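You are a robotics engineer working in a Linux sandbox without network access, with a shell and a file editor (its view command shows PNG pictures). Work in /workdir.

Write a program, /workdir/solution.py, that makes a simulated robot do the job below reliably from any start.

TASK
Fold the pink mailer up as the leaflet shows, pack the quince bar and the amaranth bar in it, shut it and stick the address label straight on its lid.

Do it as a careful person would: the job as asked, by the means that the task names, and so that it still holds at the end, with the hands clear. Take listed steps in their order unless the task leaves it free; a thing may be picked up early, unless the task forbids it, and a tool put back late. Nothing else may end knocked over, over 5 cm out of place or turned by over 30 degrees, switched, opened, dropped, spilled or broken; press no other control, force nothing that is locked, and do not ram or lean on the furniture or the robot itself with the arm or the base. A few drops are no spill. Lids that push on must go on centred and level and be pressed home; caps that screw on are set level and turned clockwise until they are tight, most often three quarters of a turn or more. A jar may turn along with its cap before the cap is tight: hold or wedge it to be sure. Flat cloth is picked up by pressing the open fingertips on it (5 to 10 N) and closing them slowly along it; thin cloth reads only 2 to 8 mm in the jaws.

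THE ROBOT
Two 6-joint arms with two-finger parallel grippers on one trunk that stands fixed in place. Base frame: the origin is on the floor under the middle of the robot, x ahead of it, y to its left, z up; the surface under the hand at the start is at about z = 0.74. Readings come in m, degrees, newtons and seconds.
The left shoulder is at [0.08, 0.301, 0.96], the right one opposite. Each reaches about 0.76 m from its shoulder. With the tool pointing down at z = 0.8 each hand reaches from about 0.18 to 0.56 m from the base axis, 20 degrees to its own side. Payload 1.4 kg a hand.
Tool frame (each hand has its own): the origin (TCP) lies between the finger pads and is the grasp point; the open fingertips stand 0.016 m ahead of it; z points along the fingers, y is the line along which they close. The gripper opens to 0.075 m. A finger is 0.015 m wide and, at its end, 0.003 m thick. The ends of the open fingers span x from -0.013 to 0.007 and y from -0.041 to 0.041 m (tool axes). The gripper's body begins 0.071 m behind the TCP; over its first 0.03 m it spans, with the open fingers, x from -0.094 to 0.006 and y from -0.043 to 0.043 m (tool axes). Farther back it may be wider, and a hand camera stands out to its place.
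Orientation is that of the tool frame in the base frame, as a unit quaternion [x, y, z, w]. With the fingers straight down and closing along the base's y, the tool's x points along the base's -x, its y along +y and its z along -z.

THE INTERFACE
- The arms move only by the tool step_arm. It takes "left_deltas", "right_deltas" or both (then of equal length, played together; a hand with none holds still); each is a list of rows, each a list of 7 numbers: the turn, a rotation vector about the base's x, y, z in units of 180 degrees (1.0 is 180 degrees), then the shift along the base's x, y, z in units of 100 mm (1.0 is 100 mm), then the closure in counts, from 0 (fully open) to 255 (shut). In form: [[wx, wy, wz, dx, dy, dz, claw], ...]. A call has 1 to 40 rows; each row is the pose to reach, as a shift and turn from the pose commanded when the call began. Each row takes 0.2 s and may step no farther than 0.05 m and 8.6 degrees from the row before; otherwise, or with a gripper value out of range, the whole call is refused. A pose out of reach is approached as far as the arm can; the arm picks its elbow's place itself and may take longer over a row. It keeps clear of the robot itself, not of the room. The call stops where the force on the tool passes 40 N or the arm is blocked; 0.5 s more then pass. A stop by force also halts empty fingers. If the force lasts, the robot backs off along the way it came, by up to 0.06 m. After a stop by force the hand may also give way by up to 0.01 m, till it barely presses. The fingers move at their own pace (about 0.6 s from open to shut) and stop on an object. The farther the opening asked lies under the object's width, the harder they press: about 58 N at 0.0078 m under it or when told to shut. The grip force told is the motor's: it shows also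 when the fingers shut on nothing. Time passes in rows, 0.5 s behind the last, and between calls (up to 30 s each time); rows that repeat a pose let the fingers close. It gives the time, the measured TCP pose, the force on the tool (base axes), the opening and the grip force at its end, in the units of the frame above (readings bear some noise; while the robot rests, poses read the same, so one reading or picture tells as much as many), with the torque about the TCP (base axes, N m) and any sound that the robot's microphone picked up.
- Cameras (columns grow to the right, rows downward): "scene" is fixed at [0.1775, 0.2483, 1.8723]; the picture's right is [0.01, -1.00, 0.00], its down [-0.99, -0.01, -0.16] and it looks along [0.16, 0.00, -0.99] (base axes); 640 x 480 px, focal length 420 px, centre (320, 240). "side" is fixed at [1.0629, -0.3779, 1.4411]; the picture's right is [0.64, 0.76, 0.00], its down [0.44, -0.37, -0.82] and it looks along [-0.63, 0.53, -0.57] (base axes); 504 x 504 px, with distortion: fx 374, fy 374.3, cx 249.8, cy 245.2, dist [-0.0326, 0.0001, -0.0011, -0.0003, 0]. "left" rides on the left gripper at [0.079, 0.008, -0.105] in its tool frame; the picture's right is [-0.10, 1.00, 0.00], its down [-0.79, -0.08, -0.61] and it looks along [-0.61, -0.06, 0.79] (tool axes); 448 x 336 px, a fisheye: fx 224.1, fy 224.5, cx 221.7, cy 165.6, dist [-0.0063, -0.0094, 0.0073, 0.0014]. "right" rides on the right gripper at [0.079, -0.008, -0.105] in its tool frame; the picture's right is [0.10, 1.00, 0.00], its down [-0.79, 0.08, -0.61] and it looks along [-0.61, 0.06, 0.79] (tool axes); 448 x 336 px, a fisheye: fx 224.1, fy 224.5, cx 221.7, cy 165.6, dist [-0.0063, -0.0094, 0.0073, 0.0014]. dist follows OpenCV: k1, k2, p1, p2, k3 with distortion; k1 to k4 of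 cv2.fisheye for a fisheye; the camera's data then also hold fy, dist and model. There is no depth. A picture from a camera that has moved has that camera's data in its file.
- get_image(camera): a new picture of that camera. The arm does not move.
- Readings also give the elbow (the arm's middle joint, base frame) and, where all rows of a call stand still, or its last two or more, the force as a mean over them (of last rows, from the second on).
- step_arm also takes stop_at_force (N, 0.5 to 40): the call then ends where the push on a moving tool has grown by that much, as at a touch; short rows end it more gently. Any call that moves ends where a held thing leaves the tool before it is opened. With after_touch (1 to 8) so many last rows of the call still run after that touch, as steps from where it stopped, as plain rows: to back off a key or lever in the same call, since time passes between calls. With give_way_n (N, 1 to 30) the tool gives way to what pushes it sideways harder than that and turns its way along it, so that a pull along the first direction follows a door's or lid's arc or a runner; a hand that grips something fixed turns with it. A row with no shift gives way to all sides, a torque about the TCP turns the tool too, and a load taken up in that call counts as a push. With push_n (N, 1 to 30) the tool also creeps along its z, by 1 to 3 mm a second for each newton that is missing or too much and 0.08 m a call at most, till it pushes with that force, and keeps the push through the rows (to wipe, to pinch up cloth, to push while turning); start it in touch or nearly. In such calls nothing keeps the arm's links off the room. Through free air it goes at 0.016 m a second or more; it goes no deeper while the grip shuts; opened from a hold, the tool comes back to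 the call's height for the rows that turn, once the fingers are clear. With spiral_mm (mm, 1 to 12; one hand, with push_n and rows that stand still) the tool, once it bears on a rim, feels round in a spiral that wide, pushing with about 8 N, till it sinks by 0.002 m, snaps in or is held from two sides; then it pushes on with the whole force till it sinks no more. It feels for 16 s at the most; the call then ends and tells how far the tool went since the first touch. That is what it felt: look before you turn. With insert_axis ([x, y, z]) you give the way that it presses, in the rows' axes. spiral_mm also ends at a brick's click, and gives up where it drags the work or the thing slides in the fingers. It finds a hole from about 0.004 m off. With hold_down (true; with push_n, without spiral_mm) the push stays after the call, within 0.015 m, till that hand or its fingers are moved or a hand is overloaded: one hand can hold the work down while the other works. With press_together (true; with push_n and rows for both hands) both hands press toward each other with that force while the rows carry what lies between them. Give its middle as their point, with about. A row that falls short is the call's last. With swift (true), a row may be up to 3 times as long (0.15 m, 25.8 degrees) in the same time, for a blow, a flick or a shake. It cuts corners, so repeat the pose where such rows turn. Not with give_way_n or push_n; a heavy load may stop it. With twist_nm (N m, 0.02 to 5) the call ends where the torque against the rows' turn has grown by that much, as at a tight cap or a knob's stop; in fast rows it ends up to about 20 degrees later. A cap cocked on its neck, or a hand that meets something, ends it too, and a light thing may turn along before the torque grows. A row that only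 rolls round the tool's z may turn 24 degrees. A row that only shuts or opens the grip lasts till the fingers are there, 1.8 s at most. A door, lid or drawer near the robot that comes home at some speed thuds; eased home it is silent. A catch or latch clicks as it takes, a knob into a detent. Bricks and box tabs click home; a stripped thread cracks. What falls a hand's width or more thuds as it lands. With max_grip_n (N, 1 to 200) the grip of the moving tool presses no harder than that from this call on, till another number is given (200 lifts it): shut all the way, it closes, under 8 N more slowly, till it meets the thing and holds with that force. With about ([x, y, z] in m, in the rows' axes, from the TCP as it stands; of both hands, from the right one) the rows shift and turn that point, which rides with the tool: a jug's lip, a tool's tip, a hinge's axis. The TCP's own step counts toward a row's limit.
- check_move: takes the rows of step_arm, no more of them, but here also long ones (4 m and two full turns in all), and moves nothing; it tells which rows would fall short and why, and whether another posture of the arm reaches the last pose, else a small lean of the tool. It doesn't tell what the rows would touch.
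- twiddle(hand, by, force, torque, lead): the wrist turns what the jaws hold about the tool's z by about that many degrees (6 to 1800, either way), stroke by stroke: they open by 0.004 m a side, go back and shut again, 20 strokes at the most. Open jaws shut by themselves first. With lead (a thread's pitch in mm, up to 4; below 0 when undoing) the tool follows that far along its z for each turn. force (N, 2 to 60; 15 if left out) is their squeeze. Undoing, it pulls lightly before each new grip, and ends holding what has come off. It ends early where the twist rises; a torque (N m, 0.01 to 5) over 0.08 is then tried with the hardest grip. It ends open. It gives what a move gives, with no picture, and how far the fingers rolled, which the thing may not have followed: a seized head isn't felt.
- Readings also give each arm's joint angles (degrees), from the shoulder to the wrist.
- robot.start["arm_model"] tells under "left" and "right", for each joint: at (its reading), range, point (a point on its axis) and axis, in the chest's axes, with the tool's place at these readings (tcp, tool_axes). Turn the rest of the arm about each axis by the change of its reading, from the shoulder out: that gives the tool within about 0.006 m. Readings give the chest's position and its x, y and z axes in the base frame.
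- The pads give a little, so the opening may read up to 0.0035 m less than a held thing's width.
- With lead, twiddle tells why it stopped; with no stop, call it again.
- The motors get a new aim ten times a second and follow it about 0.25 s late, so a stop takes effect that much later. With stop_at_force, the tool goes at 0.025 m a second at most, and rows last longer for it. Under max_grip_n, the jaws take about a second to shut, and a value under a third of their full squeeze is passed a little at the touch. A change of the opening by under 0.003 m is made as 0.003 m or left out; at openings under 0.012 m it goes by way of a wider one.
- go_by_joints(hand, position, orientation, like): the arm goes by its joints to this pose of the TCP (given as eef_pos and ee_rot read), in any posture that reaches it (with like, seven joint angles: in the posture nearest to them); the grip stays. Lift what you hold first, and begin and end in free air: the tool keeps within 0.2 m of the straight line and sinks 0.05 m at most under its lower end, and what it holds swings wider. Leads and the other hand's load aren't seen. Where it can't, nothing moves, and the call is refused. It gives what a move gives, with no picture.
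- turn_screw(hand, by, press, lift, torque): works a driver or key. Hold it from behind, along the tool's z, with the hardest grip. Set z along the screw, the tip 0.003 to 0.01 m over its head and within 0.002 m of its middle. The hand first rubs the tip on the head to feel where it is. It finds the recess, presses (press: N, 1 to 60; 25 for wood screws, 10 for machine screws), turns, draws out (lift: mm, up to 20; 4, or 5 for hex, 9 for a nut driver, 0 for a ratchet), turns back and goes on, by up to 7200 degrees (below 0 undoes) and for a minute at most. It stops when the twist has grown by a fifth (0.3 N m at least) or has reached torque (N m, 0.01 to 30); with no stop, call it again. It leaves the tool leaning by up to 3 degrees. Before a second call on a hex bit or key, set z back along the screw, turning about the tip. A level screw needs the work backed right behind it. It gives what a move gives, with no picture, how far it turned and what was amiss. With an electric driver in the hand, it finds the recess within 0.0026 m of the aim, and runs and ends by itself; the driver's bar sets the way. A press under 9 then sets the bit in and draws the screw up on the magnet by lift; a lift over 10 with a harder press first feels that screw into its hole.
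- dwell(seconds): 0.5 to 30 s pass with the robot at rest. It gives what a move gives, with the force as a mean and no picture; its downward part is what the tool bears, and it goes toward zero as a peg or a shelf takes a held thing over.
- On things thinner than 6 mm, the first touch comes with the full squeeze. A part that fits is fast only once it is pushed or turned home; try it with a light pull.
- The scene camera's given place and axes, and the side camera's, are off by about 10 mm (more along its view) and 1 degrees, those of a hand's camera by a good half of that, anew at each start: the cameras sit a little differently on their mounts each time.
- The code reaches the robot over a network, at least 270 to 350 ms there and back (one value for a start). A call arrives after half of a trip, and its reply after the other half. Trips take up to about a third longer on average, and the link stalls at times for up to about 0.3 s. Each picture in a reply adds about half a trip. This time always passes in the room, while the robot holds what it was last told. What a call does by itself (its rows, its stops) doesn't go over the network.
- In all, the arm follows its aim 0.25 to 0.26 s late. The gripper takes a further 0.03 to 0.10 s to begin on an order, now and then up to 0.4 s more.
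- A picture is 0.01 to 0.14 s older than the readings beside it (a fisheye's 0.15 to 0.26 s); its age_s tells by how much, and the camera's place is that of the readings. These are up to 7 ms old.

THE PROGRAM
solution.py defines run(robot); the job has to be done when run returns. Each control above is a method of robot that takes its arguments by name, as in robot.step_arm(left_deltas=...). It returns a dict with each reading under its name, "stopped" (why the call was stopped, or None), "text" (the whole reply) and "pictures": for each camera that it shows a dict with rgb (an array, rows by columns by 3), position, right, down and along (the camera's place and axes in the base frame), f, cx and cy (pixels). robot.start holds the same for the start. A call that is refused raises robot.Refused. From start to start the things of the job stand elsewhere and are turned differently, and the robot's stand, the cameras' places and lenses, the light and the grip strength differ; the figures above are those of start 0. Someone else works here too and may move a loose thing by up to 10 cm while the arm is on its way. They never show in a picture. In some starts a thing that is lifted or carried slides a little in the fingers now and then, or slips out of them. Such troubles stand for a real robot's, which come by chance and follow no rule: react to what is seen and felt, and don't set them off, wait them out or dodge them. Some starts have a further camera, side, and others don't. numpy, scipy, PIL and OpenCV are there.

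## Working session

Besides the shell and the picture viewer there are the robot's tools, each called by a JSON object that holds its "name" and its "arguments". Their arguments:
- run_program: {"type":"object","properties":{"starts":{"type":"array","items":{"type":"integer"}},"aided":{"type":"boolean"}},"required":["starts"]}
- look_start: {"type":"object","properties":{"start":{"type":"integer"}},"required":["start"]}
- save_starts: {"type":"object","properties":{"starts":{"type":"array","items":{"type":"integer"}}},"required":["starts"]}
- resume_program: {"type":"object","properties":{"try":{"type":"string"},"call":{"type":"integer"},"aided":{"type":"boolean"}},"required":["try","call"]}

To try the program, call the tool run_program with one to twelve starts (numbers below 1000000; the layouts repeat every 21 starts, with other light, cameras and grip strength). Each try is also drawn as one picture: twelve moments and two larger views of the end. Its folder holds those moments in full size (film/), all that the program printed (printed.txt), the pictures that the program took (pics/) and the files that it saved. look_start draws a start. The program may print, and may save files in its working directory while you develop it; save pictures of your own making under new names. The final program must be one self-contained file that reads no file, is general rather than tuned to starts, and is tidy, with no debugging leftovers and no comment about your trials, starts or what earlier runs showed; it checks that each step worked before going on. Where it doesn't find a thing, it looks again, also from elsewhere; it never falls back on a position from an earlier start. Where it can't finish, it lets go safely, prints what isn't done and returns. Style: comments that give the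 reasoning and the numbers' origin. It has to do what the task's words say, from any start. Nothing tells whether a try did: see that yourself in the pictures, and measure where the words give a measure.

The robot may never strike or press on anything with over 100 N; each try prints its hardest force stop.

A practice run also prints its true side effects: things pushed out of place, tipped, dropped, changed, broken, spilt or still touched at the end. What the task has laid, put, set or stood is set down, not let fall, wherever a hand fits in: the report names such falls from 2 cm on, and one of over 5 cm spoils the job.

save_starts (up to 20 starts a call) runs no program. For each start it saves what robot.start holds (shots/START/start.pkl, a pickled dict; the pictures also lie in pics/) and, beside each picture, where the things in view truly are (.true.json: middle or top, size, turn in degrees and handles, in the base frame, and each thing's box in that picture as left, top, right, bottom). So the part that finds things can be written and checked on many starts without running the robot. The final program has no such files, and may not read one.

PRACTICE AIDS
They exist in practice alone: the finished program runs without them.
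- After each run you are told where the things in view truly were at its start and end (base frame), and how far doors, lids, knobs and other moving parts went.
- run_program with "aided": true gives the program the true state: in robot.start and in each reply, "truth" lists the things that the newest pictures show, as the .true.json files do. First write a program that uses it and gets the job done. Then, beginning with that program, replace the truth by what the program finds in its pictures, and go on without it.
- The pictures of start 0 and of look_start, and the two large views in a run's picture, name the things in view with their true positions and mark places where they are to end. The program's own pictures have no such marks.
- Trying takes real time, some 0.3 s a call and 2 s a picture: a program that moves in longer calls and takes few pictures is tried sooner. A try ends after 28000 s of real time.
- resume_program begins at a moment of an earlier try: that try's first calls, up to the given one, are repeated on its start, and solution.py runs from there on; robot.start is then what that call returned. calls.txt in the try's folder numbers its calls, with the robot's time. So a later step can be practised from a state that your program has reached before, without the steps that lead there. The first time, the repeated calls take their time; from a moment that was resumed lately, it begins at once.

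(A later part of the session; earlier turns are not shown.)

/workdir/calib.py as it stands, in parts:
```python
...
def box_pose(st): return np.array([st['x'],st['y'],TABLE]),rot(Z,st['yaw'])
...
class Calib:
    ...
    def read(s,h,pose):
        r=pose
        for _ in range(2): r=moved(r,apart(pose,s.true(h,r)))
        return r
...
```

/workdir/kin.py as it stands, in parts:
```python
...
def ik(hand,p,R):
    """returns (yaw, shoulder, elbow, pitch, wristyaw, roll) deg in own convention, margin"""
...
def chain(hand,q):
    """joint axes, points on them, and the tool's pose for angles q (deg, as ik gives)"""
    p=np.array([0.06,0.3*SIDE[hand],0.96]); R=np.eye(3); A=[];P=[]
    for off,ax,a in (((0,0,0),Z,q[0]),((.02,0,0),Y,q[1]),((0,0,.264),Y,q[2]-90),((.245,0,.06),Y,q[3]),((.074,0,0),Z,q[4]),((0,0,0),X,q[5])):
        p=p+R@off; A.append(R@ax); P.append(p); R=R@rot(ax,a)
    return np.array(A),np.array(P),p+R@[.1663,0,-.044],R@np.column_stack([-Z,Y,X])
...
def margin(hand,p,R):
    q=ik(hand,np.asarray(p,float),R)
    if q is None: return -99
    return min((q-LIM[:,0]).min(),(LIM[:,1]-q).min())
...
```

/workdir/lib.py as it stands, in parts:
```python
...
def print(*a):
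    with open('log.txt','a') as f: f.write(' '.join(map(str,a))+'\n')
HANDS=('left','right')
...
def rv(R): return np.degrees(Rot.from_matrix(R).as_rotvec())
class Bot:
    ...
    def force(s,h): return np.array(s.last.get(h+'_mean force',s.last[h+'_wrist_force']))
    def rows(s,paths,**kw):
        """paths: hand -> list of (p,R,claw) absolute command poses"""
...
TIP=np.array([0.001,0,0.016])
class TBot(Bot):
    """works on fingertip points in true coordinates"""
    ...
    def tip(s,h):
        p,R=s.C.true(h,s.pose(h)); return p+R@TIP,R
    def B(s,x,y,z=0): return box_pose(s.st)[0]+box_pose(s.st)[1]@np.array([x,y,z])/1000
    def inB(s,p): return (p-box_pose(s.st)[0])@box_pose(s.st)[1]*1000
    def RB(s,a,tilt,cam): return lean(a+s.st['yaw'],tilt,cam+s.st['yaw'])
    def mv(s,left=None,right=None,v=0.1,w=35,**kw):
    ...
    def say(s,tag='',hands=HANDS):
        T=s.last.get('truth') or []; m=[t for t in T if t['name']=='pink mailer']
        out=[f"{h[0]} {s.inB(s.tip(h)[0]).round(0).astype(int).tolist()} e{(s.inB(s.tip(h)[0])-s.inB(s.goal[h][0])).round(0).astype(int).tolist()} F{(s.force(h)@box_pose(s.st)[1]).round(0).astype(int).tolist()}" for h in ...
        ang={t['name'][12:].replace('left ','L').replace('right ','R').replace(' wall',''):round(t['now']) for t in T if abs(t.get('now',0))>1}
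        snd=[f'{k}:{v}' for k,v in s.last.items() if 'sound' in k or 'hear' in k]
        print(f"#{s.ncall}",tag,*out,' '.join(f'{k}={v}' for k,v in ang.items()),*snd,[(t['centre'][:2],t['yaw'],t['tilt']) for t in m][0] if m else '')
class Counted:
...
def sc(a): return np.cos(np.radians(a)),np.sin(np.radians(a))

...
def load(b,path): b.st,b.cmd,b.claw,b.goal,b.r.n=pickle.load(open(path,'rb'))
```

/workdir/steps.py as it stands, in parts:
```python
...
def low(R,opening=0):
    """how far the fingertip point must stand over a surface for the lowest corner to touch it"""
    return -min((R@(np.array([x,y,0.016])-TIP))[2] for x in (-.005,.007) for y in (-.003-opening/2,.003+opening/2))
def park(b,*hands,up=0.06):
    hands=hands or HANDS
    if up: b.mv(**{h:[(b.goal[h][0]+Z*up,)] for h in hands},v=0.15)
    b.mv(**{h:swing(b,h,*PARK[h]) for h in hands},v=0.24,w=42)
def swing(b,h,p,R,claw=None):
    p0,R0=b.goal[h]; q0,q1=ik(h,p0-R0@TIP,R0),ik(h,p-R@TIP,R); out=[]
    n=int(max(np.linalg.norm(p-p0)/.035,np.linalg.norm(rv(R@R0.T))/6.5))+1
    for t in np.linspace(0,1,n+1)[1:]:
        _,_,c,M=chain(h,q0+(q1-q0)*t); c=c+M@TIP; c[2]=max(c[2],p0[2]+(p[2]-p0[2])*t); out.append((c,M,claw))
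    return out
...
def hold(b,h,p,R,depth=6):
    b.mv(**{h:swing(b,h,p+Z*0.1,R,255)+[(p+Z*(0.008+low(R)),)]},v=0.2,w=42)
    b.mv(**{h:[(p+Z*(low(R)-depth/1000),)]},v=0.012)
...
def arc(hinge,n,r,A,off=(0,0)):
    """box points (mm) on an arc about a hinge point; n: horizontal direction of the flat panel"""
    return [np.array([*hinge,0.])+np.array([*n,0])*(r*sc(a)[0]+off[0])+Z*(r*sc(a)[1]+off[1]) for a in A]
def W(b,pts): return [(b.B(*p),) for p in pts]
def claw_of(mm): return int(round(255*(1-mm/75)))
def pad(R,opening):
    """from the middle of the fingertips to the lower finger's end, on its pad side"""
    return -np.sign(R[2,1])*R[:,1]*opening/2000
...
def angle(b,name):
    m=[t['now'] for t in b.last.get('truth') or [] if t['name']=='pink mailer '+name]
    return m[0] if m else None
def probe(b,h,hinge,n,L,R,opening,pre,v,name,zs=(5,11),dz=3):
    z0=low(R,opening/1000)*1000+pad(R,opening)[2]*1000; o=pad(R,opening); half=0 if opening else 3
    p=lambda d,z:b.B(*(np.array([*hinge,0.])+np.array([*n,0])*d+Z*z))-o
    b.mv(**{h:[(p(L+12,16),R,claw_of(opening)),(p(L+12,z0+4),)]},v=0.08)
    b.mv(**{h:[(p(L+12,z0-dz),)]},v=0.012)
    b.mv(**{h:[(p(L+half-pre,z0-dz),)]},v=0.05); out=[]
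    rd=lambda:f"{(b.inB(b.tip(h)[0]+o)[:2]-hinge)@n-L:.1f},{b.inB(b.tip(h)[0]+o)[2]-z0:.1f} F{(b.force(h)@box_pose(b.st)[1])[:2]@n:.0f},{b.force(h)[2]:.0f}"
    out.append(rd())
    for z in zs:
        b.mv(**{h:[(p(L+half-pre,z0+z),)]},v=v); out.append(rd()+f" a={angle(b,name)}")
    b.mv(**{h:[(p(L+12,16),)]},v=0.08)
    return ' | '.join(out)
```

{"name": "resume_program", "arguments": {"try": "013_start2", "call": 23, "aided": true}}

```text
start 2: the program ran to its end; ended at 159 s after 61 calls; force stops 0; side effects: dulces box is still touched; picture: runs/017_start2/film.png
truly, at the start (base frame, m): pink mailer middle [0.375, -0.019, 0.741], turned -68.0 degrees; quince bar middle [0.354, 0.323, 0.75], turned 17.0 degrees; pink mailer inside top [0.378, -0.018, 0.743], turned -68.0 degrees; amaranth bar middle [0.543, 0.259, 0.749], turned -116.0 degrees; address label middle [0.458, -0.297, 0.815], turned -123.0 degrees; pink mailer front wall middle [0.296, -0.051, 0.741], turned to 0.0 degrees (shut 90.0, open 0.0); pink mailer right front ear middle [0.337, -0.15, 0.741], turned to -0.0 degrees (shut 90.0, open 0.0); pink mailer left inner wall middle [0.301, 0.163, 0.741], turned to -0.0 degrees (shut 90.0, open 0.0); pink mailer left wall top middle [0.315, 0.129, 0.741], turned to -0.0 degrees (shut 90.0, open 0.0); pink mailer right outer wall middle [0.421, -0.133, 0.741], turned to -0.0 degrees (shut 90.0, open 0.0); pink mailer left outer wall middle [0.329, 0.094, 0.741], turned to -0.0 degrees (shut 90.0, open 0.0); pink mailer right wall top middle [0.435, -0.167, 0.741], turned to -0.0 degrees (shut 90.0, open 0.0); pink mailer left back ear middle [0.412, 0.112, 0.741], turned to 0.0 degrees (shut 90.0, open 0.0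); pink mailer left front ear middle [0.256, 0.049, 0.741], turned to -0.0 degrees (shut 90.0, open 0.0); pink mailer right inner wall middle [0.448, -0.201, 0.741], turned to -0.0 degrees (shut 90.0, open 0.0); pink mailer right back ear middle [0.493, -0.088, 0.741], turned to 0.0 degrees (shut 90.0, open 0.0)
truly, at the end (base frame, m): pink mailer middle [0.4, 0.028, 0.741], turned -6.0 degrees; quince bar middle [0.356, 0.467, 0.75], turned 0.0 degrees; pink mailer inside top [0.4, 0.032, 0.743], turned -6.0 degrees; amaranth bar middle [0.49, 0.466, 0.749], turned -180.0 degrees; address label middle [0.458, -0.297, 0.815], turned -123.0 degrees; pink mailer front wall middle [0.391, -0.057, 0.741], turned to 0.0 degrees (shut 90.0, open 0.0); pink mailer back wall middle [0.408, 0.113, 0.741], turned to 0.0 degrees (shut 90.0, open 0.0); pink mailer right front ear middle [0.498, -0.066, 0.742], turned to 0.1 degrees (shut 90.0, open 0.0); pink mailer right outer wall middle [0.522, 0.016, 0.742], turned to 0.0 degrees (shut 90.0, open 0.0); pink mailer right back ear middle [0.515, 0.101, 0.742], turned to 0.2 degrees (shut 90.0, open 0.0); pink mailer right wall top middle [0.559, 0.012, 0.742], turned to 0.1 degrees (shut 90.0, open 0.0); pink mailer left outer wall middle [0.278, 0.04, 0.741], turned to 0.0 degrees (shut 90.0, open 0.0); pink mailer left front ear middle [0.284, -0.045, 0.742], turned to 0.0 degrees (shut 90.0, open 0.0); pink mailer left back ear middle [0.301, 0.122, 0.742], turned to 0.1 degrees (shut 90.0, open 0.0); pink mailer lid middle [0.417, 0.197, 0.742], turned to -0.0 degrees (shut 90.0, open 0.0); pink mailer right inner wall middle [0.595, 0.008, 0.742], turned to -0.0 degrees (shut 90.0, open 0.0)
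truly, parts that move: pink mailer front wall turns from 90 (shut) to 0 (open) degrees: 0 at the start, 0 to 10.1 on the way, 0 at the end; pink mailer right front ear turns from 90 (shut) to 0 (open) degrees: -0 at the start, -0 to 0.1 on the way, 0.1 at the end; pink mailer left inner wall turns from 90 (shut) to 0 (open) degrees: -0 at the start, -0 to -0 on the way, 0 at the end; pink mailer left wall top turns from 90 (shut) to 0 (open) degrees: -0 at the start, -0 to 0.1 on the way, 0.1 at the end; pink mailer right outer wall turns from 90 (shut) to 0 (open) degrees: -0 at the start, -0 to -0 on the way, 0 at the end; pink mailer left outer wall turns from 90 (shut) to 0 (open) degrees: -0 at the start, -0 to -0 on the way, 0 at the end; pink mailer right wall top turns from 90 (shut) to 0 (open) degrees: -0 at the start, -0 to 0.2 on the way, 0.1 at the end; pink mailer left back ear turns from 90 (shut) to 0 (open) degrees: 0 at the start, 0 to 0.1 on the way, 0.1 at the end
```

```bash
cd /workdir; cat $(ls -d runs/* | tail -1)/log.txt; cat > tmp/kfit.py <<'EOF'
import sys; sys.path.insert(0,'/workdir')
import pickle,glob
from kin import *
D=[]
for fn in glob.glob('runs/*/data.pkl'):
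    f=open(fn,'rb')
    try:
        while 1: D+=pickle.load(f)
    except EOFError: pass
dq=[];tau=[]
for h,c,m,F,T in D:
    q=ik(h,*m); qc=ik(h,*c)
    if q is None or qc is None: continue
    A,P,p,R=chain(h,q); dq.append(np.radians(q-qc)); tau.append(np.cross(A,p-P)@F+A@T)
dq=np.array(dq);tau=np.array(tau)
for j in range(6):
    k=(dq[:,j]@tau[:,j])/(dq[:,j]@dq[:,j]); print(j,'k',round(k,1),'rms tau',tau[:,j].std().round(2),'res',(tau[:,j]-k*dq[:,j]).std().round(2),'max deg',np.degrees(abs(dq[:,j]).max()).round(1),'median deg',np.degrees(np.median(abs(dq[:,j]))).round(2))
EOF
python3 tmp/kfit.py
```

```text
#27 hold l [18, 8, 0] e[-2, -2, 14] F[-1, 5, 26] r [-103, -566, 214] e[0, -4, 4] F[-1, 1, 0]  ([0.4, 0.029], -6.0, 0)
14 0 180 42 -2.7,-1.2 F15,9 | -2.9,1.9 F11,-3 a=1.1 | -3.2,7.6 F10,-3 a=6.0 | -4.0,12.5 F11,-3 a=10.1
20 0 180 42 -4.1,0.5 F16,17 | -31.7,8.9 F2,0 a=0.0 | -35.0,14.6 F1,-2 a=0.0 | -35.3,19.5 F-1,-2 a=0.0
20 0 180 55 -5.9,0.1 F20,20 | -6.1,2.4 F14,6 a=-0.0 | -45.3,13.8 F-0,-1 a=0.0 | -47.7,18.9 F0,-1 a=0.0
26 0 180 55 -7.1,-0.2 F24,26 | -6.8,1.8 F19,13 a=-0.0 | -43.6,14.2 F-0,-0 a=0.0 | -48.2,19.1 F-1,-2 a=0.0
22 25 180 42 -6.8,-0.7 F16,17 | -33.0,7.9 F1,-0 a=0.0 | -37.7,13.8 F-1,-3 a=0.0 | -37.5,18.5 F-1,-2 a=0.0
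30 25 180 55 -8.3,-2.9 F25,28 | -8.3,-1.2 F19,13 a=-0.0 | -8.2,0.0 F18,5 a=-0.0 | -8.7,1.3 F16,-2 a=0.0
18 0 210 35 -23.8,2.4 F3,3 | -27.5,7.8 F1,-1 a=0.0 | -28.1,15.4 F-1,-1 a=0.0 | -28.0,20.5 F-0,-2 a=0.0
  note: ['right hand out of reach, approached as far as the arm can: row 3 (row 3: the arm would meet the other arm; short by 0.006 m and 0.0 degrees)']
  note: ['right hand out of reach, approached as far as the arm can: row 1 (row 1: the arm would meet the other arm; short by 0.004 m and 0.0 degrees)']
  note: ['right hand out of reach, approached as far as the arm can: row 1 (row 1: the arm would meet the other arm; short by 0.005 m and 0.0 degrees)']
  note: ['right hand out of reach, approached as far as the arm can: row 1 (row 1: the arm would meet the other arm; short by 0.004 m and 0.0 degrees)']
10 0 270 30 -6.8,3.1 F-1,2 | -6.9,2.8 F2,2 a=0.0 | -6.9,2.8 F2,3 a=0.0 | -7.2,3.0 F4,3 a=0.0
#84 end l [18, 7, 0] e[-2, -3, 14] F[0, 5, 24] r [30, -127, 15] e[0, 3, -1] F[4, 4, -2]  ([0.4, 0.028], -6.0, 0)
0 k 146.9 rms tau 2.72 res 1.88 max deg 2.1 median deg 0.4
1 k 153.2 rms tau 2.38 res 1.64 max deg 2.4 median deg 0.31
2 k 1.9 rms tau 1.09 res 1.09 max deg 5.1 median deg 0.26
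3 k 11.6 rms tau 0.92 res 0.71 max deg 9.4 median deg 1.02
4 k 15.1 rms tau 0.84 res 0.18 max deg 9.4 median deg 0.28
5 k 9.4 rms tau 0.25 res 0.12 max deg 3.5 median deg 0.33
```

```bash
cd /workdir; cat >> tmp/kfit.py <<'EOF'
ok=np.array([not(h=='right' and i>len(D)-9) for i,(h,*_) in enumerate(D)])
np.set_printoptions(precision=2,suppress=True,linewidth=200)
for j in range(6):
    o=np.argsort(tau[ok,j]); a=tau[ok,j][o]; d=np.degrees(dq[ok,j][o]); i=np.linspace(0,len(a)-1,13).astype(int)
    print(j,'tau',a[i]);print('   dq',d[i])
EOF
python3 tmp/kfit.py | tail -12
```

```text
0 tau [-8.6  -6.96 -5.4  -4.03 -0.37 -0.24 -0.13 -0.05  0.05  0.14  0.22  0.37  1.83]
   dq [-1.99 -1.47 -1.31 -1.08 -0.31 -0.57  0.04 -0.38 -0.43 -0.37 -0.27 -0.33  0.12]
1 tau [-10.25  -5.35  -1.4   -0.67  -0.21  -0.1    0.02   0.13   0.23   0.33   0.56   0.73   1.88]
   dq [-1.49 -1.28 -0.58 -0.22 -0.34 -0.47 -0.39 -0.2  -0.23 -0.06 -0.31 -0.19  0.11]
2 tau [-4.39 -1.05 -0.78 -0.62 -0.38 -0.32  0.05  0.15  0.41  0.62  1.26  1.55  2.03]
   dq [-0.5  -0.19 -0.5   0.29 -0.16 -0.24 -0.15 -0.18  0.   -0.02  0.18 -0.28 -0.04]
3 tau [-1.16 -0.67 -0.4  -0.24 -0.06  0.08  0.28  0.42  0.63  0.78  1.23  1.83  2.62]
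   dq [0.85 1.01 0.02 0.94 0.   0.62 1.19 0.72 0.12 2.14 8.27 5.67 9.43]
4 tau [-2.84 -2.25 -1.81 -1.36 -0.32 -0.22 -0.16 -0.1  -0.01  0.05  0.11  0.16  0.51]
   dq [-9.35 -8.22 -7.92 -6.    0.09 -0.31 -0.49 -0.55  0.08  0.17  0.28 -0.16  0.21]
5 tau [-0.72 -0.63 -0.53 -0.46 -0.08 -0.05 -0.03 -0.01  0.01  0.04  0.05  0.08  0.15]
   dq [-3.54 -2.97 -3.37 -2.67 -0.79 -0.3  -0.32 -0.02  0.15 -0.21 -0.22 -0.02 -0.08]
```

```bash
cd /workdir; cat >> lib.py <<'EOF'

STIFF=np.array([200,200,130,14,16,11.])
def loaded(h,p,R,F,at):
    """the pose to command so that the point `at` pushes with F while the tool stays at (p,R)"""
    if not np.any(F): return p,R
    q=ik(h,p,R); A,P,_,_=chain(h,q)
    return chain(h,q+np.degrees(np.cross(A,at-P)@F/STIFF))[2:]
def _mv(s,left=None,right=None,v=0.1,w=40,**kw):
    if not hasattr(s,'F'): s.F={h:np.zeros(3) for h in HANDS}
    paths={};ends={}
    for h,pts in (('left',left),('right',right)):
        if not pts: continue
        now=(*s.goal[h],s.claw[h],s.F[h]); L=[]
        for q in pts:
            q=[a if b is None else b for a,b in zip(now,list(q)+[None]*3)]; q[0]=np.array(q[0],float); q[3]=np.array(q[3],float)
            d=rv(q[1]@now[1].T)
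            n=max(1,int(np.ceil(max(np.linalg.norm(q[0]-now[0])/(v*.2),np.linalg.norm(d)/(w*.2),abs(q[2]-now[2])/64,np.linalg.norm(q[3]-now[3])/3)-1e-6)))
            for t in np.arange(1,n+1)/n:
                p,c,F=[now[i]+(q[i]-now[i])*t for i in (0,2,3)]; R=Rot.from_rotvec(np.radians(d*t)).as_matrix()@now[1]
                L.append((*loaded(h,*s.C.read(h,(p-R@TIP,R)),F,p),c))
            now=q
        ends[h]=now; last=s.cmd[h]; paths[h]=[]
        for p,R,c in L:
            d=rv(R@last[1].T); n=int(max(np.linalg.norm(p-last[0])/.049,np.linalg.norm(d)/8.5))+1
            paths[h]+=[(last[0]+(p-last[0])*t,Rot.from_rotvec(np.radians(d*t)).as_matrix()@last[1],c) for t in np.arange(1,n+1)/n]; last=(p,R)
        m=min(margin(h,p,R) for p,R,c in paths[h])
        if m<2: print('  low margin',h,round(m))
    ok=s.rows(paths,**kw)
    for h in paths: s.goal[h]=tuple(ends[h][:2]) if ok else s.tip(h); s.F[h]=ends[h][3]*ok
    return ok
TBot.mv=_mv
TBot.V=lambda s,x,y,z:box_pose(s.st)[1]@np.array([x,y,z],float)
O=np.zeros(3)
EOF
python3 - <<'EOF'
s=open('/workdir/steps.py').read()
s=s[:s.index('def probe')]+'''def hold(b,h,p,R,N=20):
    b.mv(**{h:swing(b,h,p+Z*0.1,R,255)+[(p+Z*(0.008+low(R)),)]},v=0.2,w=42)
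    b.mv(**{h:[(p+Z*(low(R)-.001),),(None,None,None,-Z*N)]},v=0.012)
def probe(b,h,hinge,n,L,R,opening,N,name,A=(4,8,12),down=5,pic=None):
    z0=low(R,opening/1000)*1000+pad(R,opening)[2]*1000; o=pad(R,opening); half=0 if opening else 3
    p=lambda d,z:b.B(*(np.array([*hinge,0.])+np.array([*n,0])*d+Z*z))-o; u=-b.V(*n,0)
    b.mv(**{h:[(p(L+12,18),R,claw_of(opening),O),(p(L+12,z0+4),)]},v=0.08)
    b.mv(**{h:[(p(L+12,z0),),(None,None,None,-Z*down)]},v=0.012)
    b.mv(**{h:[(p(L+half,z0),None,None,-Z*down+u*3),(None,None,None,-Z*down+u*N)]},v=0.03); out=[]
    rd=lambda:f"{(b.inB(b.tip(h)[0]+o)[:2]-hinge)@n-L:.1f},{b.inB(b.tip(h)[0]+o)[2]-z0:.1f} F{(b.force(h)@box_pose(b.st)[1])[:2]@n:.0f},{b.force(h)[2]:.0f}"
    out.append(rd())
    for a in A:
        c,s=sc(a); b.mv(**{h:[(p(L*c+half,z0+L*s),None,None,u*N+Z*1)]},v=0.02); out.append(rd()+f" a={angle(b,name)}")
    b.mv(**{h:[(None,None,None,O),(p(L+12,max(18,L*s)),)]},v=0.08)
    return ' | '.join(out)
'''
open('/workdir/steps.py','w').write(s)
EOF
cat > solution.py <<'EOF'
import sys; sys.path.insert(0,'/workdir')
from steps import *
def run(robot):
    b=TBot(Counted(robot),'/workdir/cal_2.pkl'); B=b.B
    load(b,'/workdir/runs/013_start2/B.state'); park(b,up=0.03)
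    hold(b,'left',B(20,10,3),b.RB(-60,12,180),22); b.say('hold')
    h='right'; H=(30,-51.5); n=(0,-1)
    b.mv(right=swing(b,h,B(30,-135,60),b.RB(90,12,180)),v=0.2)
    for t,op,cam,N in ((3,0,180,8),(8,0,180,8),(14,0,180,8),(20,0,180,8),(8,0,180,12),(14,0,180,12),(14,25,180,8),(22,25,180,8),(22,25,180,12),(32,25,180,10),(12,0,200,10),(12,0,160,10)):
        print(t,op,cam,N,probe(b,h,H,n,67.2,b.RB(90,t,cam),op,N,'front wall'))
    b.say('end')
EOF
```

```text
(no output)
```

{"name": "resume_program", "arguments": {"try": "013_start2", "call": 23, "aided": true}}

```text
start 2: the program ran to its end; ended at 202 s after 89 calls; force stops 0; side effects: dulces box is still touched; picture: runs/018_start2/film.png
truly, at the start (base frame, m): pink mailer middle [0.375, -0.019, 0.741], turned -68.0 degrees; quince bar middle [0.354, 0.323, 0.75], turned 17.0 degrees; pink mailer inside top [0.378, -0.018, 0.743], turned -68.0 degrees; amaranth bar middle [0.543, 0.259, 0.749], turned -116.0 degrees; address label middle [0.458, -0.297, 0.815], turned -123.0 degrees; pink mailer front wall middle [0.296, -0.051, 0.741], turned to 0.0 degrees (shut 90.0, open 0.0); pink mailer right front ear middle [0.337, -0.15, 0.741], turned to -0.0 degrees (shut 90.0, open 0.0); pink mailer left inner wall middle [0.301, 0.163, 0.741], turned to -0.0 degrees (shut 90.0, open 0.0); pink mailer left wall top middle [0.315, 0.129, 0.741], turned to -0.0 degrees (shut 90.0, open 0.0); pink mailer right outer wall middle [0.421, -0.133, 0.741], turned to -0.0 degrees (shut 90.0, open 0.0); pink mailer left outer wall middle [0.329, 0.094, 0.741], turned to -0.0 degrees (shut 90.0, open 0.0); pink mailer right wall top middle [0.435, -0.167, 0.741], turned to -0.0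 degrees (shut 90.0, open 0.0); pink mailer left back ear middle [0.412, 0.112, 0.741], turned to 0.0 degrees (shut 90.0, open 0.0); pink mailer left front ear middle [0.256, 0.049, 0.741], turned to -0.0 degrees (shut 90.0, open 0.0); pink mailer right inner wall middle [0.448, -0.201, 0.741], turned to -0.0 degrees (shut 90.0, open 0.0); pink mailer right back ear middle [0.493, -0.088, 0.741], turned to 0.0 degrees (shut 90.0, open 0.0)
truly, at the end (base frame, m): pink mailer middle [0.4, 0.029, 0.741], turned -6.0 degrees; quince bar middle [0.356, 0.467, 0.75], turned 0.0 degrees; pink mailer inside top [0.4, 0.033, 0.743], turned -6.0 degrees; amaranth bar middle [0.49, 0.466, 0.749], turned -180.0 degrees; address label middle [0.458, -0.297, 0.815], turned -123.0 degrees; pink mailer front wall middle [0.391, -0.056, 0.742], turned to 0.7 degrees (shut 90.0, open 0.0); pink mailer back wall middle [0.408, 0.114, 0.741], turned to 0.0 degrees (shut 90.0, open 0.0); pink mailer right front ear middle [0.499, -0.065, 0.742], turned to 0.1 degrees (shut 90.0, open 0.0); pink mailer right outer wall middle [0.521, 0.017, 0.742], turned to 0.1 degrees (shut 90.0, open 0.0); pink mailer right back ear middle [0.515, 0.102, 0.742], turned to 0.2 degrees (shut 90.0, open 0.0); pink mailer right wall top middle [0.559, 0.013, 0.742], turned to 0.1 degrees (shut 90.0, open 0.0); pink mailer left outer wall middle [0.278, 0.041, 0.741], turned to 0.0 degrees (shut 90.0, open 0.0); pink mailer left back ear middle [0.301, 0.123, 0.742], turned to 0.1 degrees (shut 90.0, open 0.0); pink mailer left front ear middle [0.284, -0.044, 0.742], turned to 0.0 degrees (shut 90.0, open 0.0); pink mailer lid middle [0.416, 0.197, 0.742], turned to -0.0 degrees (shut 90.0, open 0.0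); pink mailer right inner wall middle [0.595, 0.01, 0.742], turned to -0.1 degrees (shut 90.0, open 0.0)
truly, parts that move: pink mailer front wall turns from 90 (shut) to 0 (open) degrees: 0 at the start, 0 to 12 on the way, 0.7 at the end; pink mailer right front ear turns from 90 (shut) to 0 (open) degrees: -0 at the start, -0 to 0.1 on the way, 0.1 at the end; pink mailer left inner wall turns from 90 (shut) to 0 (open) degrees: -0 at the start, -0 to -0 on the way, 0 at the end; pink mailer left wall top turns from 90 (shut) to 0 (open) degrees: -0 at the start, -0 to 0.1 on the way, 0.1 at the end; pink mailer right outer wall turns from 90 (shut) to 0 (open) degrees: -0 at the start, -0 to 0.1 on the way, 0.1 at the end; pink mailer left outer wall turns from 90 (shut) to 0 (open) degrees: -0 at the start, -0 to -0 on the way, 0 at the end; pink mailer right wall top turns from 90 (shut) to 0 (open) degrees: -0 at the start, -0 to 0.2 on the way, 0.1 at the end; pink mailer left back ear turns from 90 (shut) to 0 (open) degrees: 0 at the start, 0 to 0.1 on the way, 0.1 at the end
```

```bash
cd /workdir; cat $(ls -d runs/* | tail -1)/log.txt
```

```text
#27 hold l [13, 11, -7] e[-7, 1, -10] F[5, 2, 30] r [-103, -566, 214] e[0, -4, 4] F[-1, 1, -1]  ([0.4, 0.029], -6.0, 0)
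3 0 180 8 -1.2,-0.1 F9,2 | -2.0,8.2 F7,-4 a=6.3 | -19.9,14.9 F-0,-3 a=0.0 | -25.4,21.2 F1,-2 a=0.0
8 0 180 8 -1.5,0.3 F4,3 | -2.2,9.1 F7,-3 a=6.9 | -21.1,18.0 F-0,-0 a=0.0 | -23.9,23.6 F-1,-1 a=0.0
14 0 180 8 -1.1,0.8 F4,-1 | -2.1,9.2 F5,-3 a=6.4 | -21.9,19.6 F0,-2 a=0.2 | -22.7,24.5 F0,-2 a=0.2
20 0 180 8 -0.6,1.0 F5,1 | -18.5,17.4 F3,1 a=1.2 | -20.0,21.6 F0,-1 a=1.2 | -20.7,25.5 F-1,-2 a=1.2
8 0 180 12 -2.7,0.9 F12,0 | -3.9,10.8 F10,-5 a=8.0 | -4.5,15.6 F7,-3 a=12.0 | -35.5,27.5 F1,-1 a=0.0
14 0 180 12 -2.6,1.4 F6,-2 | -3.3,9.5 F10,-3 a=6.8 | -30.9,24.5 F2,-1 a=0.0 | -34.1,29.5 F0,-1 a=0.0
14 25 180 8 -3.1,0.9 F5,1 | -4.1,10.0 F6,-4 a=7.1 | -4.8,14.3 F5,-3 a=10.8 | -22.8,25.1 F2,-1 a=0.0
22 25 180 8 -2.8,1.2 F3,-1 | -3.7,9.2 F6,-4 a=6.5 | -20.9,22.1 F1,-0 a=0.1 | -22.9,25.8 F-0,-2 a=0.1
22 25 180 12 -4.2,1.3 F9,1 | -5.3,11.1 F5,-3 a=7.5 | -5.8,14.5 F10,-2 a=10.5 | -31.4,31.7 F-1,-2 a=0.0
32 25 180 10 -2.6,1.3 F7,0 | -20.7,21.3 F2,1 a=0.3 | -23.2,26.7 F0,-1 a=0.3 | -23.1,30.5 F-0,-2 a=0.3
12 0 200 10 -0.1,0.5 F6,0 | -25.6,15.2 F-0,-2 a=0.6 | -30.1,20.8 F0,-1 a=0.6 | -30.9,26.1 F-0,-2 a=0.6
12 0 160 10 -0.5,0.8 F8,1 | -21.4,17.3 F1,-1 a=0.7 | -27.0,23.7 F-1,-1 a=0.7 | -27.9,27.9 F2,-1 a=0.7
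#112 end l [13, 10, -7] e[-7, 0, -10] F[1, 4, 30] r [30, -133, 19] e[0, -3, 1] F[4, 2, -2]  ([0.4, 0.029], -6.0, 0)
```

```bash
cd /workdir; sed -i 's/^STIFF=.*/STIFF=np.array([220,260,170,14,16,11.])/' lib.py
sed -i 's/b.mv(\*\*{h:\[(p(L\*c+half,z0+L\*s),None,None,u\*N+Z\*1)\]},v=0.02)/b.mv(**{h:[(p(L*c+half,z0+L*s),None,None,N*(u*c-Z*s))]},v=0.02)/' steps.py
cat > solution.py <<'EOF'
import sys; sys.path.insert(0,'/workdir')
from steps import *
def run(robot):
    b=TBot(Counted(robot),'/workdir/cal_2.pkl'); B=b.B
    load(b,'/workdir/runs/013_start2/B.state'); park(b,up=0.03)
    hold(b,'left',B(20,10,3),b.RB(-60,12,180),24); b.say('hold')
    h='right'; H=(30,-51.5); n=(0,-1)
    b.mv(right=swing(b,h,B(30,-135,60),b.RB(90,12,180)),v=0.2)
    for t,op,cam,N in ((8,0,180,13),(14,25,180,13),(8,0,180,17),(14,25,180,17),(8,0,180,21),(14,25,180,21)):
        print(t,op,cam,N,probe(b,h,H,n,67.2,b.RB(90,t,cam),op,N,'front wall',A=(3,7,11,15,20,30),down=8)); b.say('left')
        if angle(b,'front wall')>5: break
    else: return
    R=b.RB(86,40,180)
    b.mv(right=[(B(30,-140,25),R,255),(B(30,-135,8),)],v=0.05)
    for a0,a1 in ((10,70),(45,90),(65,105),(80,115)):
        b.mv(right=W(b,arc(H,n,55,range(a0,a1+1,5),(3,0))),v=0.05); b.say(f'to {a1}',[h])
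        b.mv(right=W(b,arc(H,n,55,[a1-45],(10,0))),v=0.05); b.say('off',[h])
    b.last=b.r.dwell(seconds=20); b.say('20s',[h])
EOF
```

```text
(no output)
```

{"name": "resume_program", "arguments": {"try": "013_start2", "call": 23, "aided": true}}

```text
start 2: the program ran to its end; ended at 174 s after 65 calls; force stops 1, the hardest at 40 N; side effects: dulces box is still touched; picture: runs/019_start2/film.png
truly, at the start (base frame, m): pink mailer middle [0.375, -0.019, 0.741], turned -68.0 degrees; quince bar middle [0.354, 0.323, 0.75], turned 17.0 degrees; pink mailer inside top [0.378, -0.018, 0.743], turned -68.0 degrees; amaranth bar middle [0.543, 0.259, 0.749], turned -116.0 degrees; address label middle [0.458, -0.297, 0.815], turned -123.0 degrees; pink mailer front wall middle [0.296, -0.051, 0.741], turned to 0.0 degrees (shut 90.0, open 0.0); pink mailer right front ear middle [0.337, -0.15, 0.741], turned to -0.0 degrees (shut 90.0, open 0.0); pink mailer left inner wall middle [0.301, 0.163, 0.741], turned to -0.0 degrees (shut 90.0, open 0.0); pink mailer left wall top middle [0.315, 0.129, 0.741], turned to -0.0 degrees (shut 90.0, open 0.0); pink mailer right outer wall middle [0.421, -0.133, 0.741], turned to -0.0 degrees (shut 90.0, open 0.0); pink mailer left outer wall middle [0.329, 0.094, 0.741], turned to -0.0 degrees (shut 90.0, open 0.0); pink mailer right wall top middle [0.435, -0.167, 0.741], turned to -0.0 degrees (shut 90.0, open 0.0); pink mailer left back ear middle [0.412, 0.112, 0.741], turned to 0.0 degrees (shut 90.0, open 0.0); pink mailer left front ear middle [0.256, 0.049, 0.741], turned to -0.0 degrees (shut 90.0, open 0.0); pink mailer right inner wall middle [0.448, -0.201, 0.741], turned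 to -0.0 degrees (shut 90.0, open 0.0); pink mailer right back ear middle [0.493, -0.088, 0.741], turned to 0.0 degrees (shut 90.0, open 0.0)
truly, at the end (base frame, m): pink mailer middle [0.4, 0.056, 0.741], turned 1.0 degrees; quince bar middle [0.356, 0.467, 0.75], turned 0.0 degrees; pink mailer inside top [0.4, 0.06, 0.743], turned 1.0 degrees; amaranth bar middle [0.49, 0.466, 0.749], turned -180.0 degrees; address label middle [0.458, -0.297, 0.815], turned -123.0 degrees; pink mailer front wall middle [0.402, -0.03, 0.741], turned to 0.0 degrees (shut 90.0, open 0.0); pink mailer back wall middle [0.398, 0.141, 0.741], turned to 0.0 degrees (shut 90.0, open 0.0); pink mailer right outer wall middle [0.522, 0.058, 0.742], turned to 0.0 degrees (shut 90.0, open 0.0); pink mailer right front ear middle [0.509, -0.026, 0.742], turned to 0.2 degrees (shut 90.0, open 0.0); pink mailer right back ear middle [0.506, 0.142, 0.742], turned to 0.2 degrees (shut 90.0, open 0.0); pink mailer right wall top middle [0.56, 0.059, 0.742], turned to -0.1 degrees (shut 90.0, open 0.0); pink mailer left outer wall middle [0.277, 0.053, 0.742], turned to 0.7 degrees (shut 90.0, open 0.0); pink mailer left front ear middle [0.294, -0.031, 0.742], turned to 0.0 degrees (shut 90.0, open 0.0); pink mailer left back ear middle [0.29, 0.137, 0.742], turned to 0.5 degrees (shut 90.0, open 0.0); pink mailer right inner wall middle [0.596, 0.06, 0.742], turned to -0.0 degrees (shut 90.0, open 0.0); pink mailer lid middle [0.396, 0.225, 0.741], turned to -0.0 degrees (shut 90.0, open 0.0)
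truly, parts that move: pink mailer front wall turns from 90 (shut) to 0 (open) degrees: 0 at the start, 0 to 7.3 on the way, 0 at the end; pink mailer right front ear turns from 90 (shut) to 0 (open) degrees: -0 at the start, -0 to 0.2 on the way, 0.2 at the end; pink mailer left inner wall turns from 90 (shut) to 0 (open) degrees: -0 at the start, -0 to -0 on the way, 0 at the end; pink mailer left wall top turns from 90 (shut) to 0 (open) degrees: -0 at the start, -0 to 0.1 on the way, 0.1 at the end; pink mailer right outer wall turns from 90 (shut) to 0 (open) degrees: -0 at the start, -0 to 0.1 on the way, 0 at the end; pink mailer left outer wall turns from 90 (shut) to 0 (open) degrees: -0 at the start, -0 to 0.8 on the way, 0.7 at the end; pink mailer right wall top turns from 90 (shut) to 0 (open) degrees: -0 at the start, -0.1 to 0.2 on the way, -0.1 at the end; pink mailer left back ear turns from 90 (shut) to 0 (open) degrees: 0 at the start, 0 to 0.5 on the way, 0.5 at the end
```

```bash
cd /workdir; cat $(ls -d runs/* | tail -1)/log.txt
```

```text
#27 hold l [14, 11, -3] e[-6, 1, -7] F[4, 1, 28] r [-103, -566, 214] e[0, -4, 4] F[0, 0, 0]  ([0.4, 0.029], -6.0, 0)
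  stopped: stopped in row 6 (left hand): the force on the tool passed its limit at 40 N (the readings
8 0 180 13 1.1,-0.2 F1,0 | -13.6,6.5 F11,1 a=4.4 | -40.5,17.4 F-1,-2 a=0.7 | -42.0,21.2 F-1,-1 a=0.7 | -42.3,24.6 F-4,-3 a=0.7 | -42.4,28.3 F0,-1 a=0.7 | -43.4,36.1 F-0,-1 a=0.7
#38 left l [17, 12, 2] e[-3, 2, -1] F[0, 3, 10] r [30, -128, 34] e[0, 3, 0] F[6, 4, -1]  ([0.401, 0.039], -3.0, 0)
14 25 180 13 -15.7,1.4 F10,1 | -16.7,6.7 F7,-2 a=3.7 | -17.2,11.5 F4,-3 a=7.3 | -38.6,21.8 F-1,-2 a=0.1 | -40.2,25.9 F-2,0 a=0.1 | -41.1,29.2 F-1,-2 a=0.1 | -42.1,38.2 F-1,-2 a=0.1
#48 left l [17, 12, 2] e[-3, 2, -1] F[1, 5, 11] r [28, -116, 36] e[-2, 3, -1] F[3, 2, -1]  ([0.401, 0.04], -3.0, 0)
8 0 180 17 -20.2,1.4 F5,-1 | -52.2,18.0 F-1,-2 a=0.6 | -55.5,20.8 F1,-1 a=0.6 | -55.5,23.6 F-2,-2 a=0.6 | -55.8,26.8 F-0,-1 a=0.6 | -55.5,30.6 F1,-4 a=0.6 | -53.5,37.3 F1,-1 a=0.6
#58 left l [17, 15, 2] e[-3, 5, -1] F[0, 5, 12] r [30, -129, 33] e[0, 2, -1] F[5, 3, -1]  ([0.401, 0.049], -1.0, 0)
14 25 180 17 -26.6,2.4 F11,2 | -27.5,8.3 F7,-2 a=4.2 | -44.3,19.1 F-2,-2 a=0.0 | -53.6,28.2 F2,0 a=0.0 | -52.5,30.2 F0,-1 a=0.0 | -52.7,33.1 F0,-2 a=0.0 | -52.1,38.6 F-0,-1 a=0.0
#68 left l [17, 14, 2] e[-3, 4, -1] F[0, 5, 11] r [30, -116, 36] e[0, 3, 0] F[4, 3, -2]  ([0.401, 0.049], -1.0, 0)
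8 0 180 21 -32.0,2.2 F13,1 | -68.9,24.0 F-4,-3 a=0.0 | -68.4,26.4 F-1,-2 a=0.0 | -67.6,29.5 F1,-1 a=0.0 | -67.8,31.9 F-0,-1 a=0.0 | -66.1,35.5 F-1,-2 a=0.0 | -64.1,40.2 F1,-1 a=0.0
#78 left l [15, 16, 2] e[-5, 6, -1] F[1, 4, 13] r [30, -129, 33] e[0, 2, -1] F[-5, -2, 1]  ([0.4, 0.056], 1.0, 0)
14 25 180 21 -60.1,16.9 F0,-2 | -67.0,27.9 F0,-0 a=0.0 | -66.9,30.3 F-1,-2 a=0.0 | -66.1,33.2 F-0,-2 a=0.0 | -65.2,35.4 F-0,-1 a=0.0 | -63.9,37.4 F-0,-2 a=0.0 | -60.9,41.1 F2,-1 a=0.0
#88 left l [15, 16, 2] e[-5, 6, -1] F[0, 4, 12] r [29, -116, 35] e[-1, 2, -1] F[3, 2, 0]  ([0.4, 0.056], 1.0, 0)
```

```bash
cd /workdir; cat >> steps.py <<'EOF'
def strut(b,h,hinge,n,L,R,opening,N,A,down=7,v=0.03,back=0.6):
    g=[k for k in HANDS if k!=h][0]; F0=b.F[g].copy()
    z0=low(R,opening/1000)*1000+pad(R,opening)[2]*1000; o=pad(R,opening); half=0 if opening else 3
    p=lambda d,z:b.B(*(np.array([*hinge,0.])+np.array([*n,0])*d+Z*z))-o; u=-b.V(*n,0)
    b.mv(**{h:swing(b,h,p(L+14,50),R,claw_of(opening))+[(p(L+14,z0+6),)]},v=0.2)
    b.mv(**{h:[(p(L+14,z0),),(None,None,None,-Z*down)]},v=0.012)
    b.mv(**{h:[(p(L+half,z0),None,None,-Z*down+u*3),(None,None,None,-Z*down+u*N)],g:[(None,None,None,F0-u*N*back)]},v=0.03); b.say('edge')
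    for part in A:
        b.mv(**{h:[(p(L*sc(a)[0]+half,z0+L*sc(a)[1]),None,None,N*(u*sc(a)[0]-Z*sc(a)[1])) for a in part]},v=v); b.say('arc')
    b.mv(**{h:[(None,None,None,O),(b.goal[h][0]-u*0.035,)],g:[(None,None,None,F0)]},v=0.08); b.say('off')
def unhold(b,h,up=0.05): b.mv(**{h:[(None,None,None,O),(b.goal[h][0]+Z*up,)]},v=0.08)
EOF
cat > solution.py <<'EOF'
import sys; sys.path.insert(0,'/workdir')
from steps import *
def run(robot):
    b=TBot(Counted(robot),'/workdir/cal_2.pkl'); B=b.B
    load(b,'/workdir/runs/013_start2/B.state'); park(b,up=0.03)
    hold(b,'left',B(25,72,3),b.RB(-60,15,180),17); b.say('hold')
    h='right'; n=(0,-1)
    strut(b,h,(30,51.5),n,170.2,b.RB(90,10,180),0,10,[(1,3,6,9,12),(15,18,21,24,27,30,33)])
    if angle(b,'back wall')<5: return
    R=b.RB(86,45,180); H=(30,-51.5)
    b.mv(right=[(B(30,-150,30),R,255),(B(30,-150,20),),(B(30,-95,20),)],v=0.06); b.say('prop')
    unhold(b,'left',0.04); b.say('free')
    b.mv(left=[(B(0,30,45),b.RB(-50,8,180))]); b.mv(left=[(B(0,30,3),),(None,None,None,-Z*17)],v=0.02); b.say('base')
    for a0,a1 in ((25,55),(40,75),(55,90),(65,105),(80,115)):
        b.mv(right=W(b,arc(H,n,52,range(a0,a1+1,5),(3,0))),v=0.05); b.say(f'to {a1}')
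        b.mv(right=W(b,arc(H,n,52,[a1-20,a1-40],(10,0))),v=0.05); b.say('off',[h])
    b.last=b.r.dwell(seconds=20); b.say('20s',[h])
EOF
```

```text
(no output)
```

{"name": "resume_program", "arguments": {"try": "013_start2", "call": 23, "aided": true}}

```text
start 2: the program ran to its end; ended at 89 s after 10 calls; force stops 0; side effects: dulces box back is still touched; picture: runs/020_start2/film.png
truly, at the start (base frame, m): pink mailer middle [0.375, -0.019, 0.741], turned -68.0 degrees; quince bar middle [0.354, 0.323, 0.75], turned 17.0 degrees; pink mailer inside top [0.378, -0.018, 0.743], turned -68.0 degrees; amaranth bar middle [0.543, 0.259, 0.749], turned -116.0 degrees; address label middle [0.458, -0.297, 0.815], turned -123.0 degrees; pink mailer front wall middle [0.296, -0.051, 0.741], turned to 0.0 degrees (shut 90.0, open 0.0); pink mailer right front ear middle [0.337, -0.15, 0.741], turned to -0.0 degrees (shut 90.0, open 0.0); pink mailer left inner wall middle [0.301, 0.163, 0.741], turned to -0.0 degrees (shut 90.0, open 0.0); pink mailer left wall top middle [0.315, 0.129, 0.741], turned to -0.0 degrees (shut 90.0, open 0.0); pink mailer right outer wall middle [0.421, -0.133, 0.741], turned to -0.0 degrees (shut 90.0, open 0.0); pink mailer left outer wall middle [0.329, 0.094, 0.741], turned to -0.0 degrees (shut 90.0, open 0.0); pink mailer right wall top middle [0.435, -0.167, 0.741], turned to -0.0 degrees (shut 90.0, open 0.0); pink mailer left back ear middle [0.412, 0.112, 0.741], turned to 0.0 degrees (shut 90.0, open 0.0); pink mailer left front ear middle [0.256, 0.049, 0.741], turned to -0.0 degrees (shut 90.0, open 0.0); pink mailer right inner wall middle [0.448, -0.201, 0.741], turned to -0.0 degrees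 (shut 90.0, open 0.0); pink mailer right back ear middle [0.493, -0.088, 0.741], turned to 0.0 degrees (shut 90.0, open 0.0)
truly, at the end (base frame, m): pink mailer middle [0.4, 0.028, 0.742], turned -6.0 degrees; quince bar middle [0.356, 0.467, 0.75], turned 0.0 degrees; pink mailer inside top [0.4, 0.032, 0.744], turned -6.0 degrees; amaranth bar middle [0.49, 0.466, 0.749], turned -180.0 degrees; address label middle [0.458, -0.297, 0.815], turned -123.0 degrees; pink mailer back wall middle [0.408, 0.114, 0.741], turned to 0.9 degrees (shut 90.0, open 0.0); pink mailer right back ear middle [0.515, 0.101, 0.742], turned to 0.2 degrees (shut 90.0, open 0.0); pink mailer lid middle [0.417, 0.197, 0.742], turned to 0.0 degrees (shut 90.0, open 0.0); pink mailer front wall middle [0.392, -0.056, 0.744], turned to -0.2 degrees (shut 90.0, open 0.0); pink mailer right lid wing middle [0.518, 0.186, 0.742], turned to 0.1 degrees (shut 90.0, open 0.0); pink mailer right outer wall middle [0.522, 0.016, 0.742], turned to 0.0 degrees (shut 90.0, open 0.0); pink mailer left back ear middle [0.301, 0.123, 0.742], turned to 0.1 degrees (shut 90.0, open 0.0); pink mailer right front ear middle [0.499, -0.066, 0.744], turned to 0.1 degrees (shut 90.0, open 0.0); pink mailer right wall top middle [0.559, 0.013, 0.742], turned to 0.1 degrees (shut 90.0, open 0.0); pink mailer left lid wing middle [0.315, 0.206, 0.742], turned to 0.1 degrees (shut 90.0, open 0.0); pink mailer left outer wall middle [0.278, 0.04, 0.742], turned to 0.0 degrees (shut 90.0, open 0.0)
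truly, parts that move: pink mailer front wall turns from 90 (shut) to 0 (open) degrees: 0 at the start, -0.2 to 5.3 on the way, -0.2 at the end; pink mailer right front ear turns from 90 (shut) to 0 (open) degrees: -0 at the start, -0 to 0.1 on the way, 0.1 at the end; pink mailer left inner wall turns from 90 (shut) to 0 (open) degrees: -0 at the start, -0 to -0 on the way, 0 at the end; pink mailer left wall top turns from 90 (shut) to 0 (open) degrees: -0 at the start, -0 to 0.1 on the way, 0.1 at the end; pink mailer right outer wall turns from 90 (shut) to 0 (open) degrees: -0 at the start, -0 to 1.5 on the way, 0 at the end; pink mailer left outer wall turns from 90 (shut) to 0 (open) degrees: -0 at the start, -0 to -0 on the way, 0 at the end; pink mailer right wall top turns from 90 (shut) to 0 (open) degrees: -0 at the start, -0 to 0.2 on the way, 0.1 at the end; pink mailer left back ear turns from 90 (shut) to 0 (open) degrees: 0 at the start, 0 to 0.1 on the way, 0.1 at the end
```

```bash
cd /workdir; cat $(ls -d runs/* | tail -1)/log.txt
```

```text
#27 hold l [22, 70, 0] e[-3, -2, -4] F[1, 1, 21] r [-102, -566, 214] e[1, -4, 4] F[0, 0, 0]  ([0.4, 0.029], -6.0, 0)
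#30 edge l [22, 68, 1] e[-3, -4, -3] F[1, 7, 19] r [32, -117, 0] e[2, 4, 0] F[-4, -9, 3]  ([0.4, 0.029], -6.0, 0)
#31 arc l [22, 68, 1] e[-3, -4, -3] F[1, 7, 19] r [32, -113, 37] e[2, 5, 1] F[0, -7, -1] back=10 front=5 Router=2 ([0.4, 0.03], -6.0, 10)
#32 arc l [22, 68, 1] e[-3, -4, -3] F[1, 5, 18] r [38, -72, 96] e[8, 22, 3] F[2, 0, -1]  ([0.4, 0.028], -6.0, 1)
#33 off l [22, 70, 0] e[-3, -2, -3] F[1, 1, 20] r [29, -131, 95] e[-1, -2, 2] F[4, 2, 1]  ([0.4, 0.028], -6.0, 1)
```

```bash
cd /workdir; cat > solution.py <<'EOF'
import sys; sys.path.insert(0,'/workdir')
from steps import *
def run(robot):
    b=TBot(Counted(robot),'/workdir/cal_2.pkl'); B=b.B
    load(b,'/workdir/runs/013_start2/B.state'); park(b,up=0.03)
    hold(b,'left',B(25,72,3),b.RB(-60,15,180),17); b.say('hold')
    h='right'; n=(0,-1)
    for t,op,N,v in ((9,60,9,.08),(9,60,12,.08),(10,0,12,.08),(25,30,12,.08),(9,60,15,.05)):
        print(t,op,N,v)
        strut(b,h,(30,51.5),n,168,b.RB(90,t,180),op,N,[(1,3,6,9,12,15,18,21,24,27,30,33)],v=v,down=9)
        if angle(b,'back wall')>5: break
    else: return
    R=b.RB(86,45,180); H=(30,-51.5)
    b.mv(right=[(B(30,-150,30),R,255),(B(30,-150,20),),(B(30,-95,20),)],v=0.06); b.say('prop')
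    unhold(b,'left',0.04); b.say('free')
    b.mv(left=[(B(0,30,45),b.RB(-50,8,180))]); b.mv(left=[(B(0,30,3),),(None,None,None,-Z*17)],v=0.02); b.say('base')
    for a0,a1 in ((25,55),(40,75),(55,90),(65,105),(80,115)):
        b.mv(right=W(b,arc(H,n,52,range(a0,a1+1,5),(3,0))),v=0.05); b.say(f'to {a1}')
        b.mv(right=W(b,arc(H,n,52,[a1-20,a1-40],(10,0))),v=0.05); b.say('off',[h])
    b.last=b.r.dwell(seconds=20); b.say('20s',[h])
EOF
```

```text
(no output)
```

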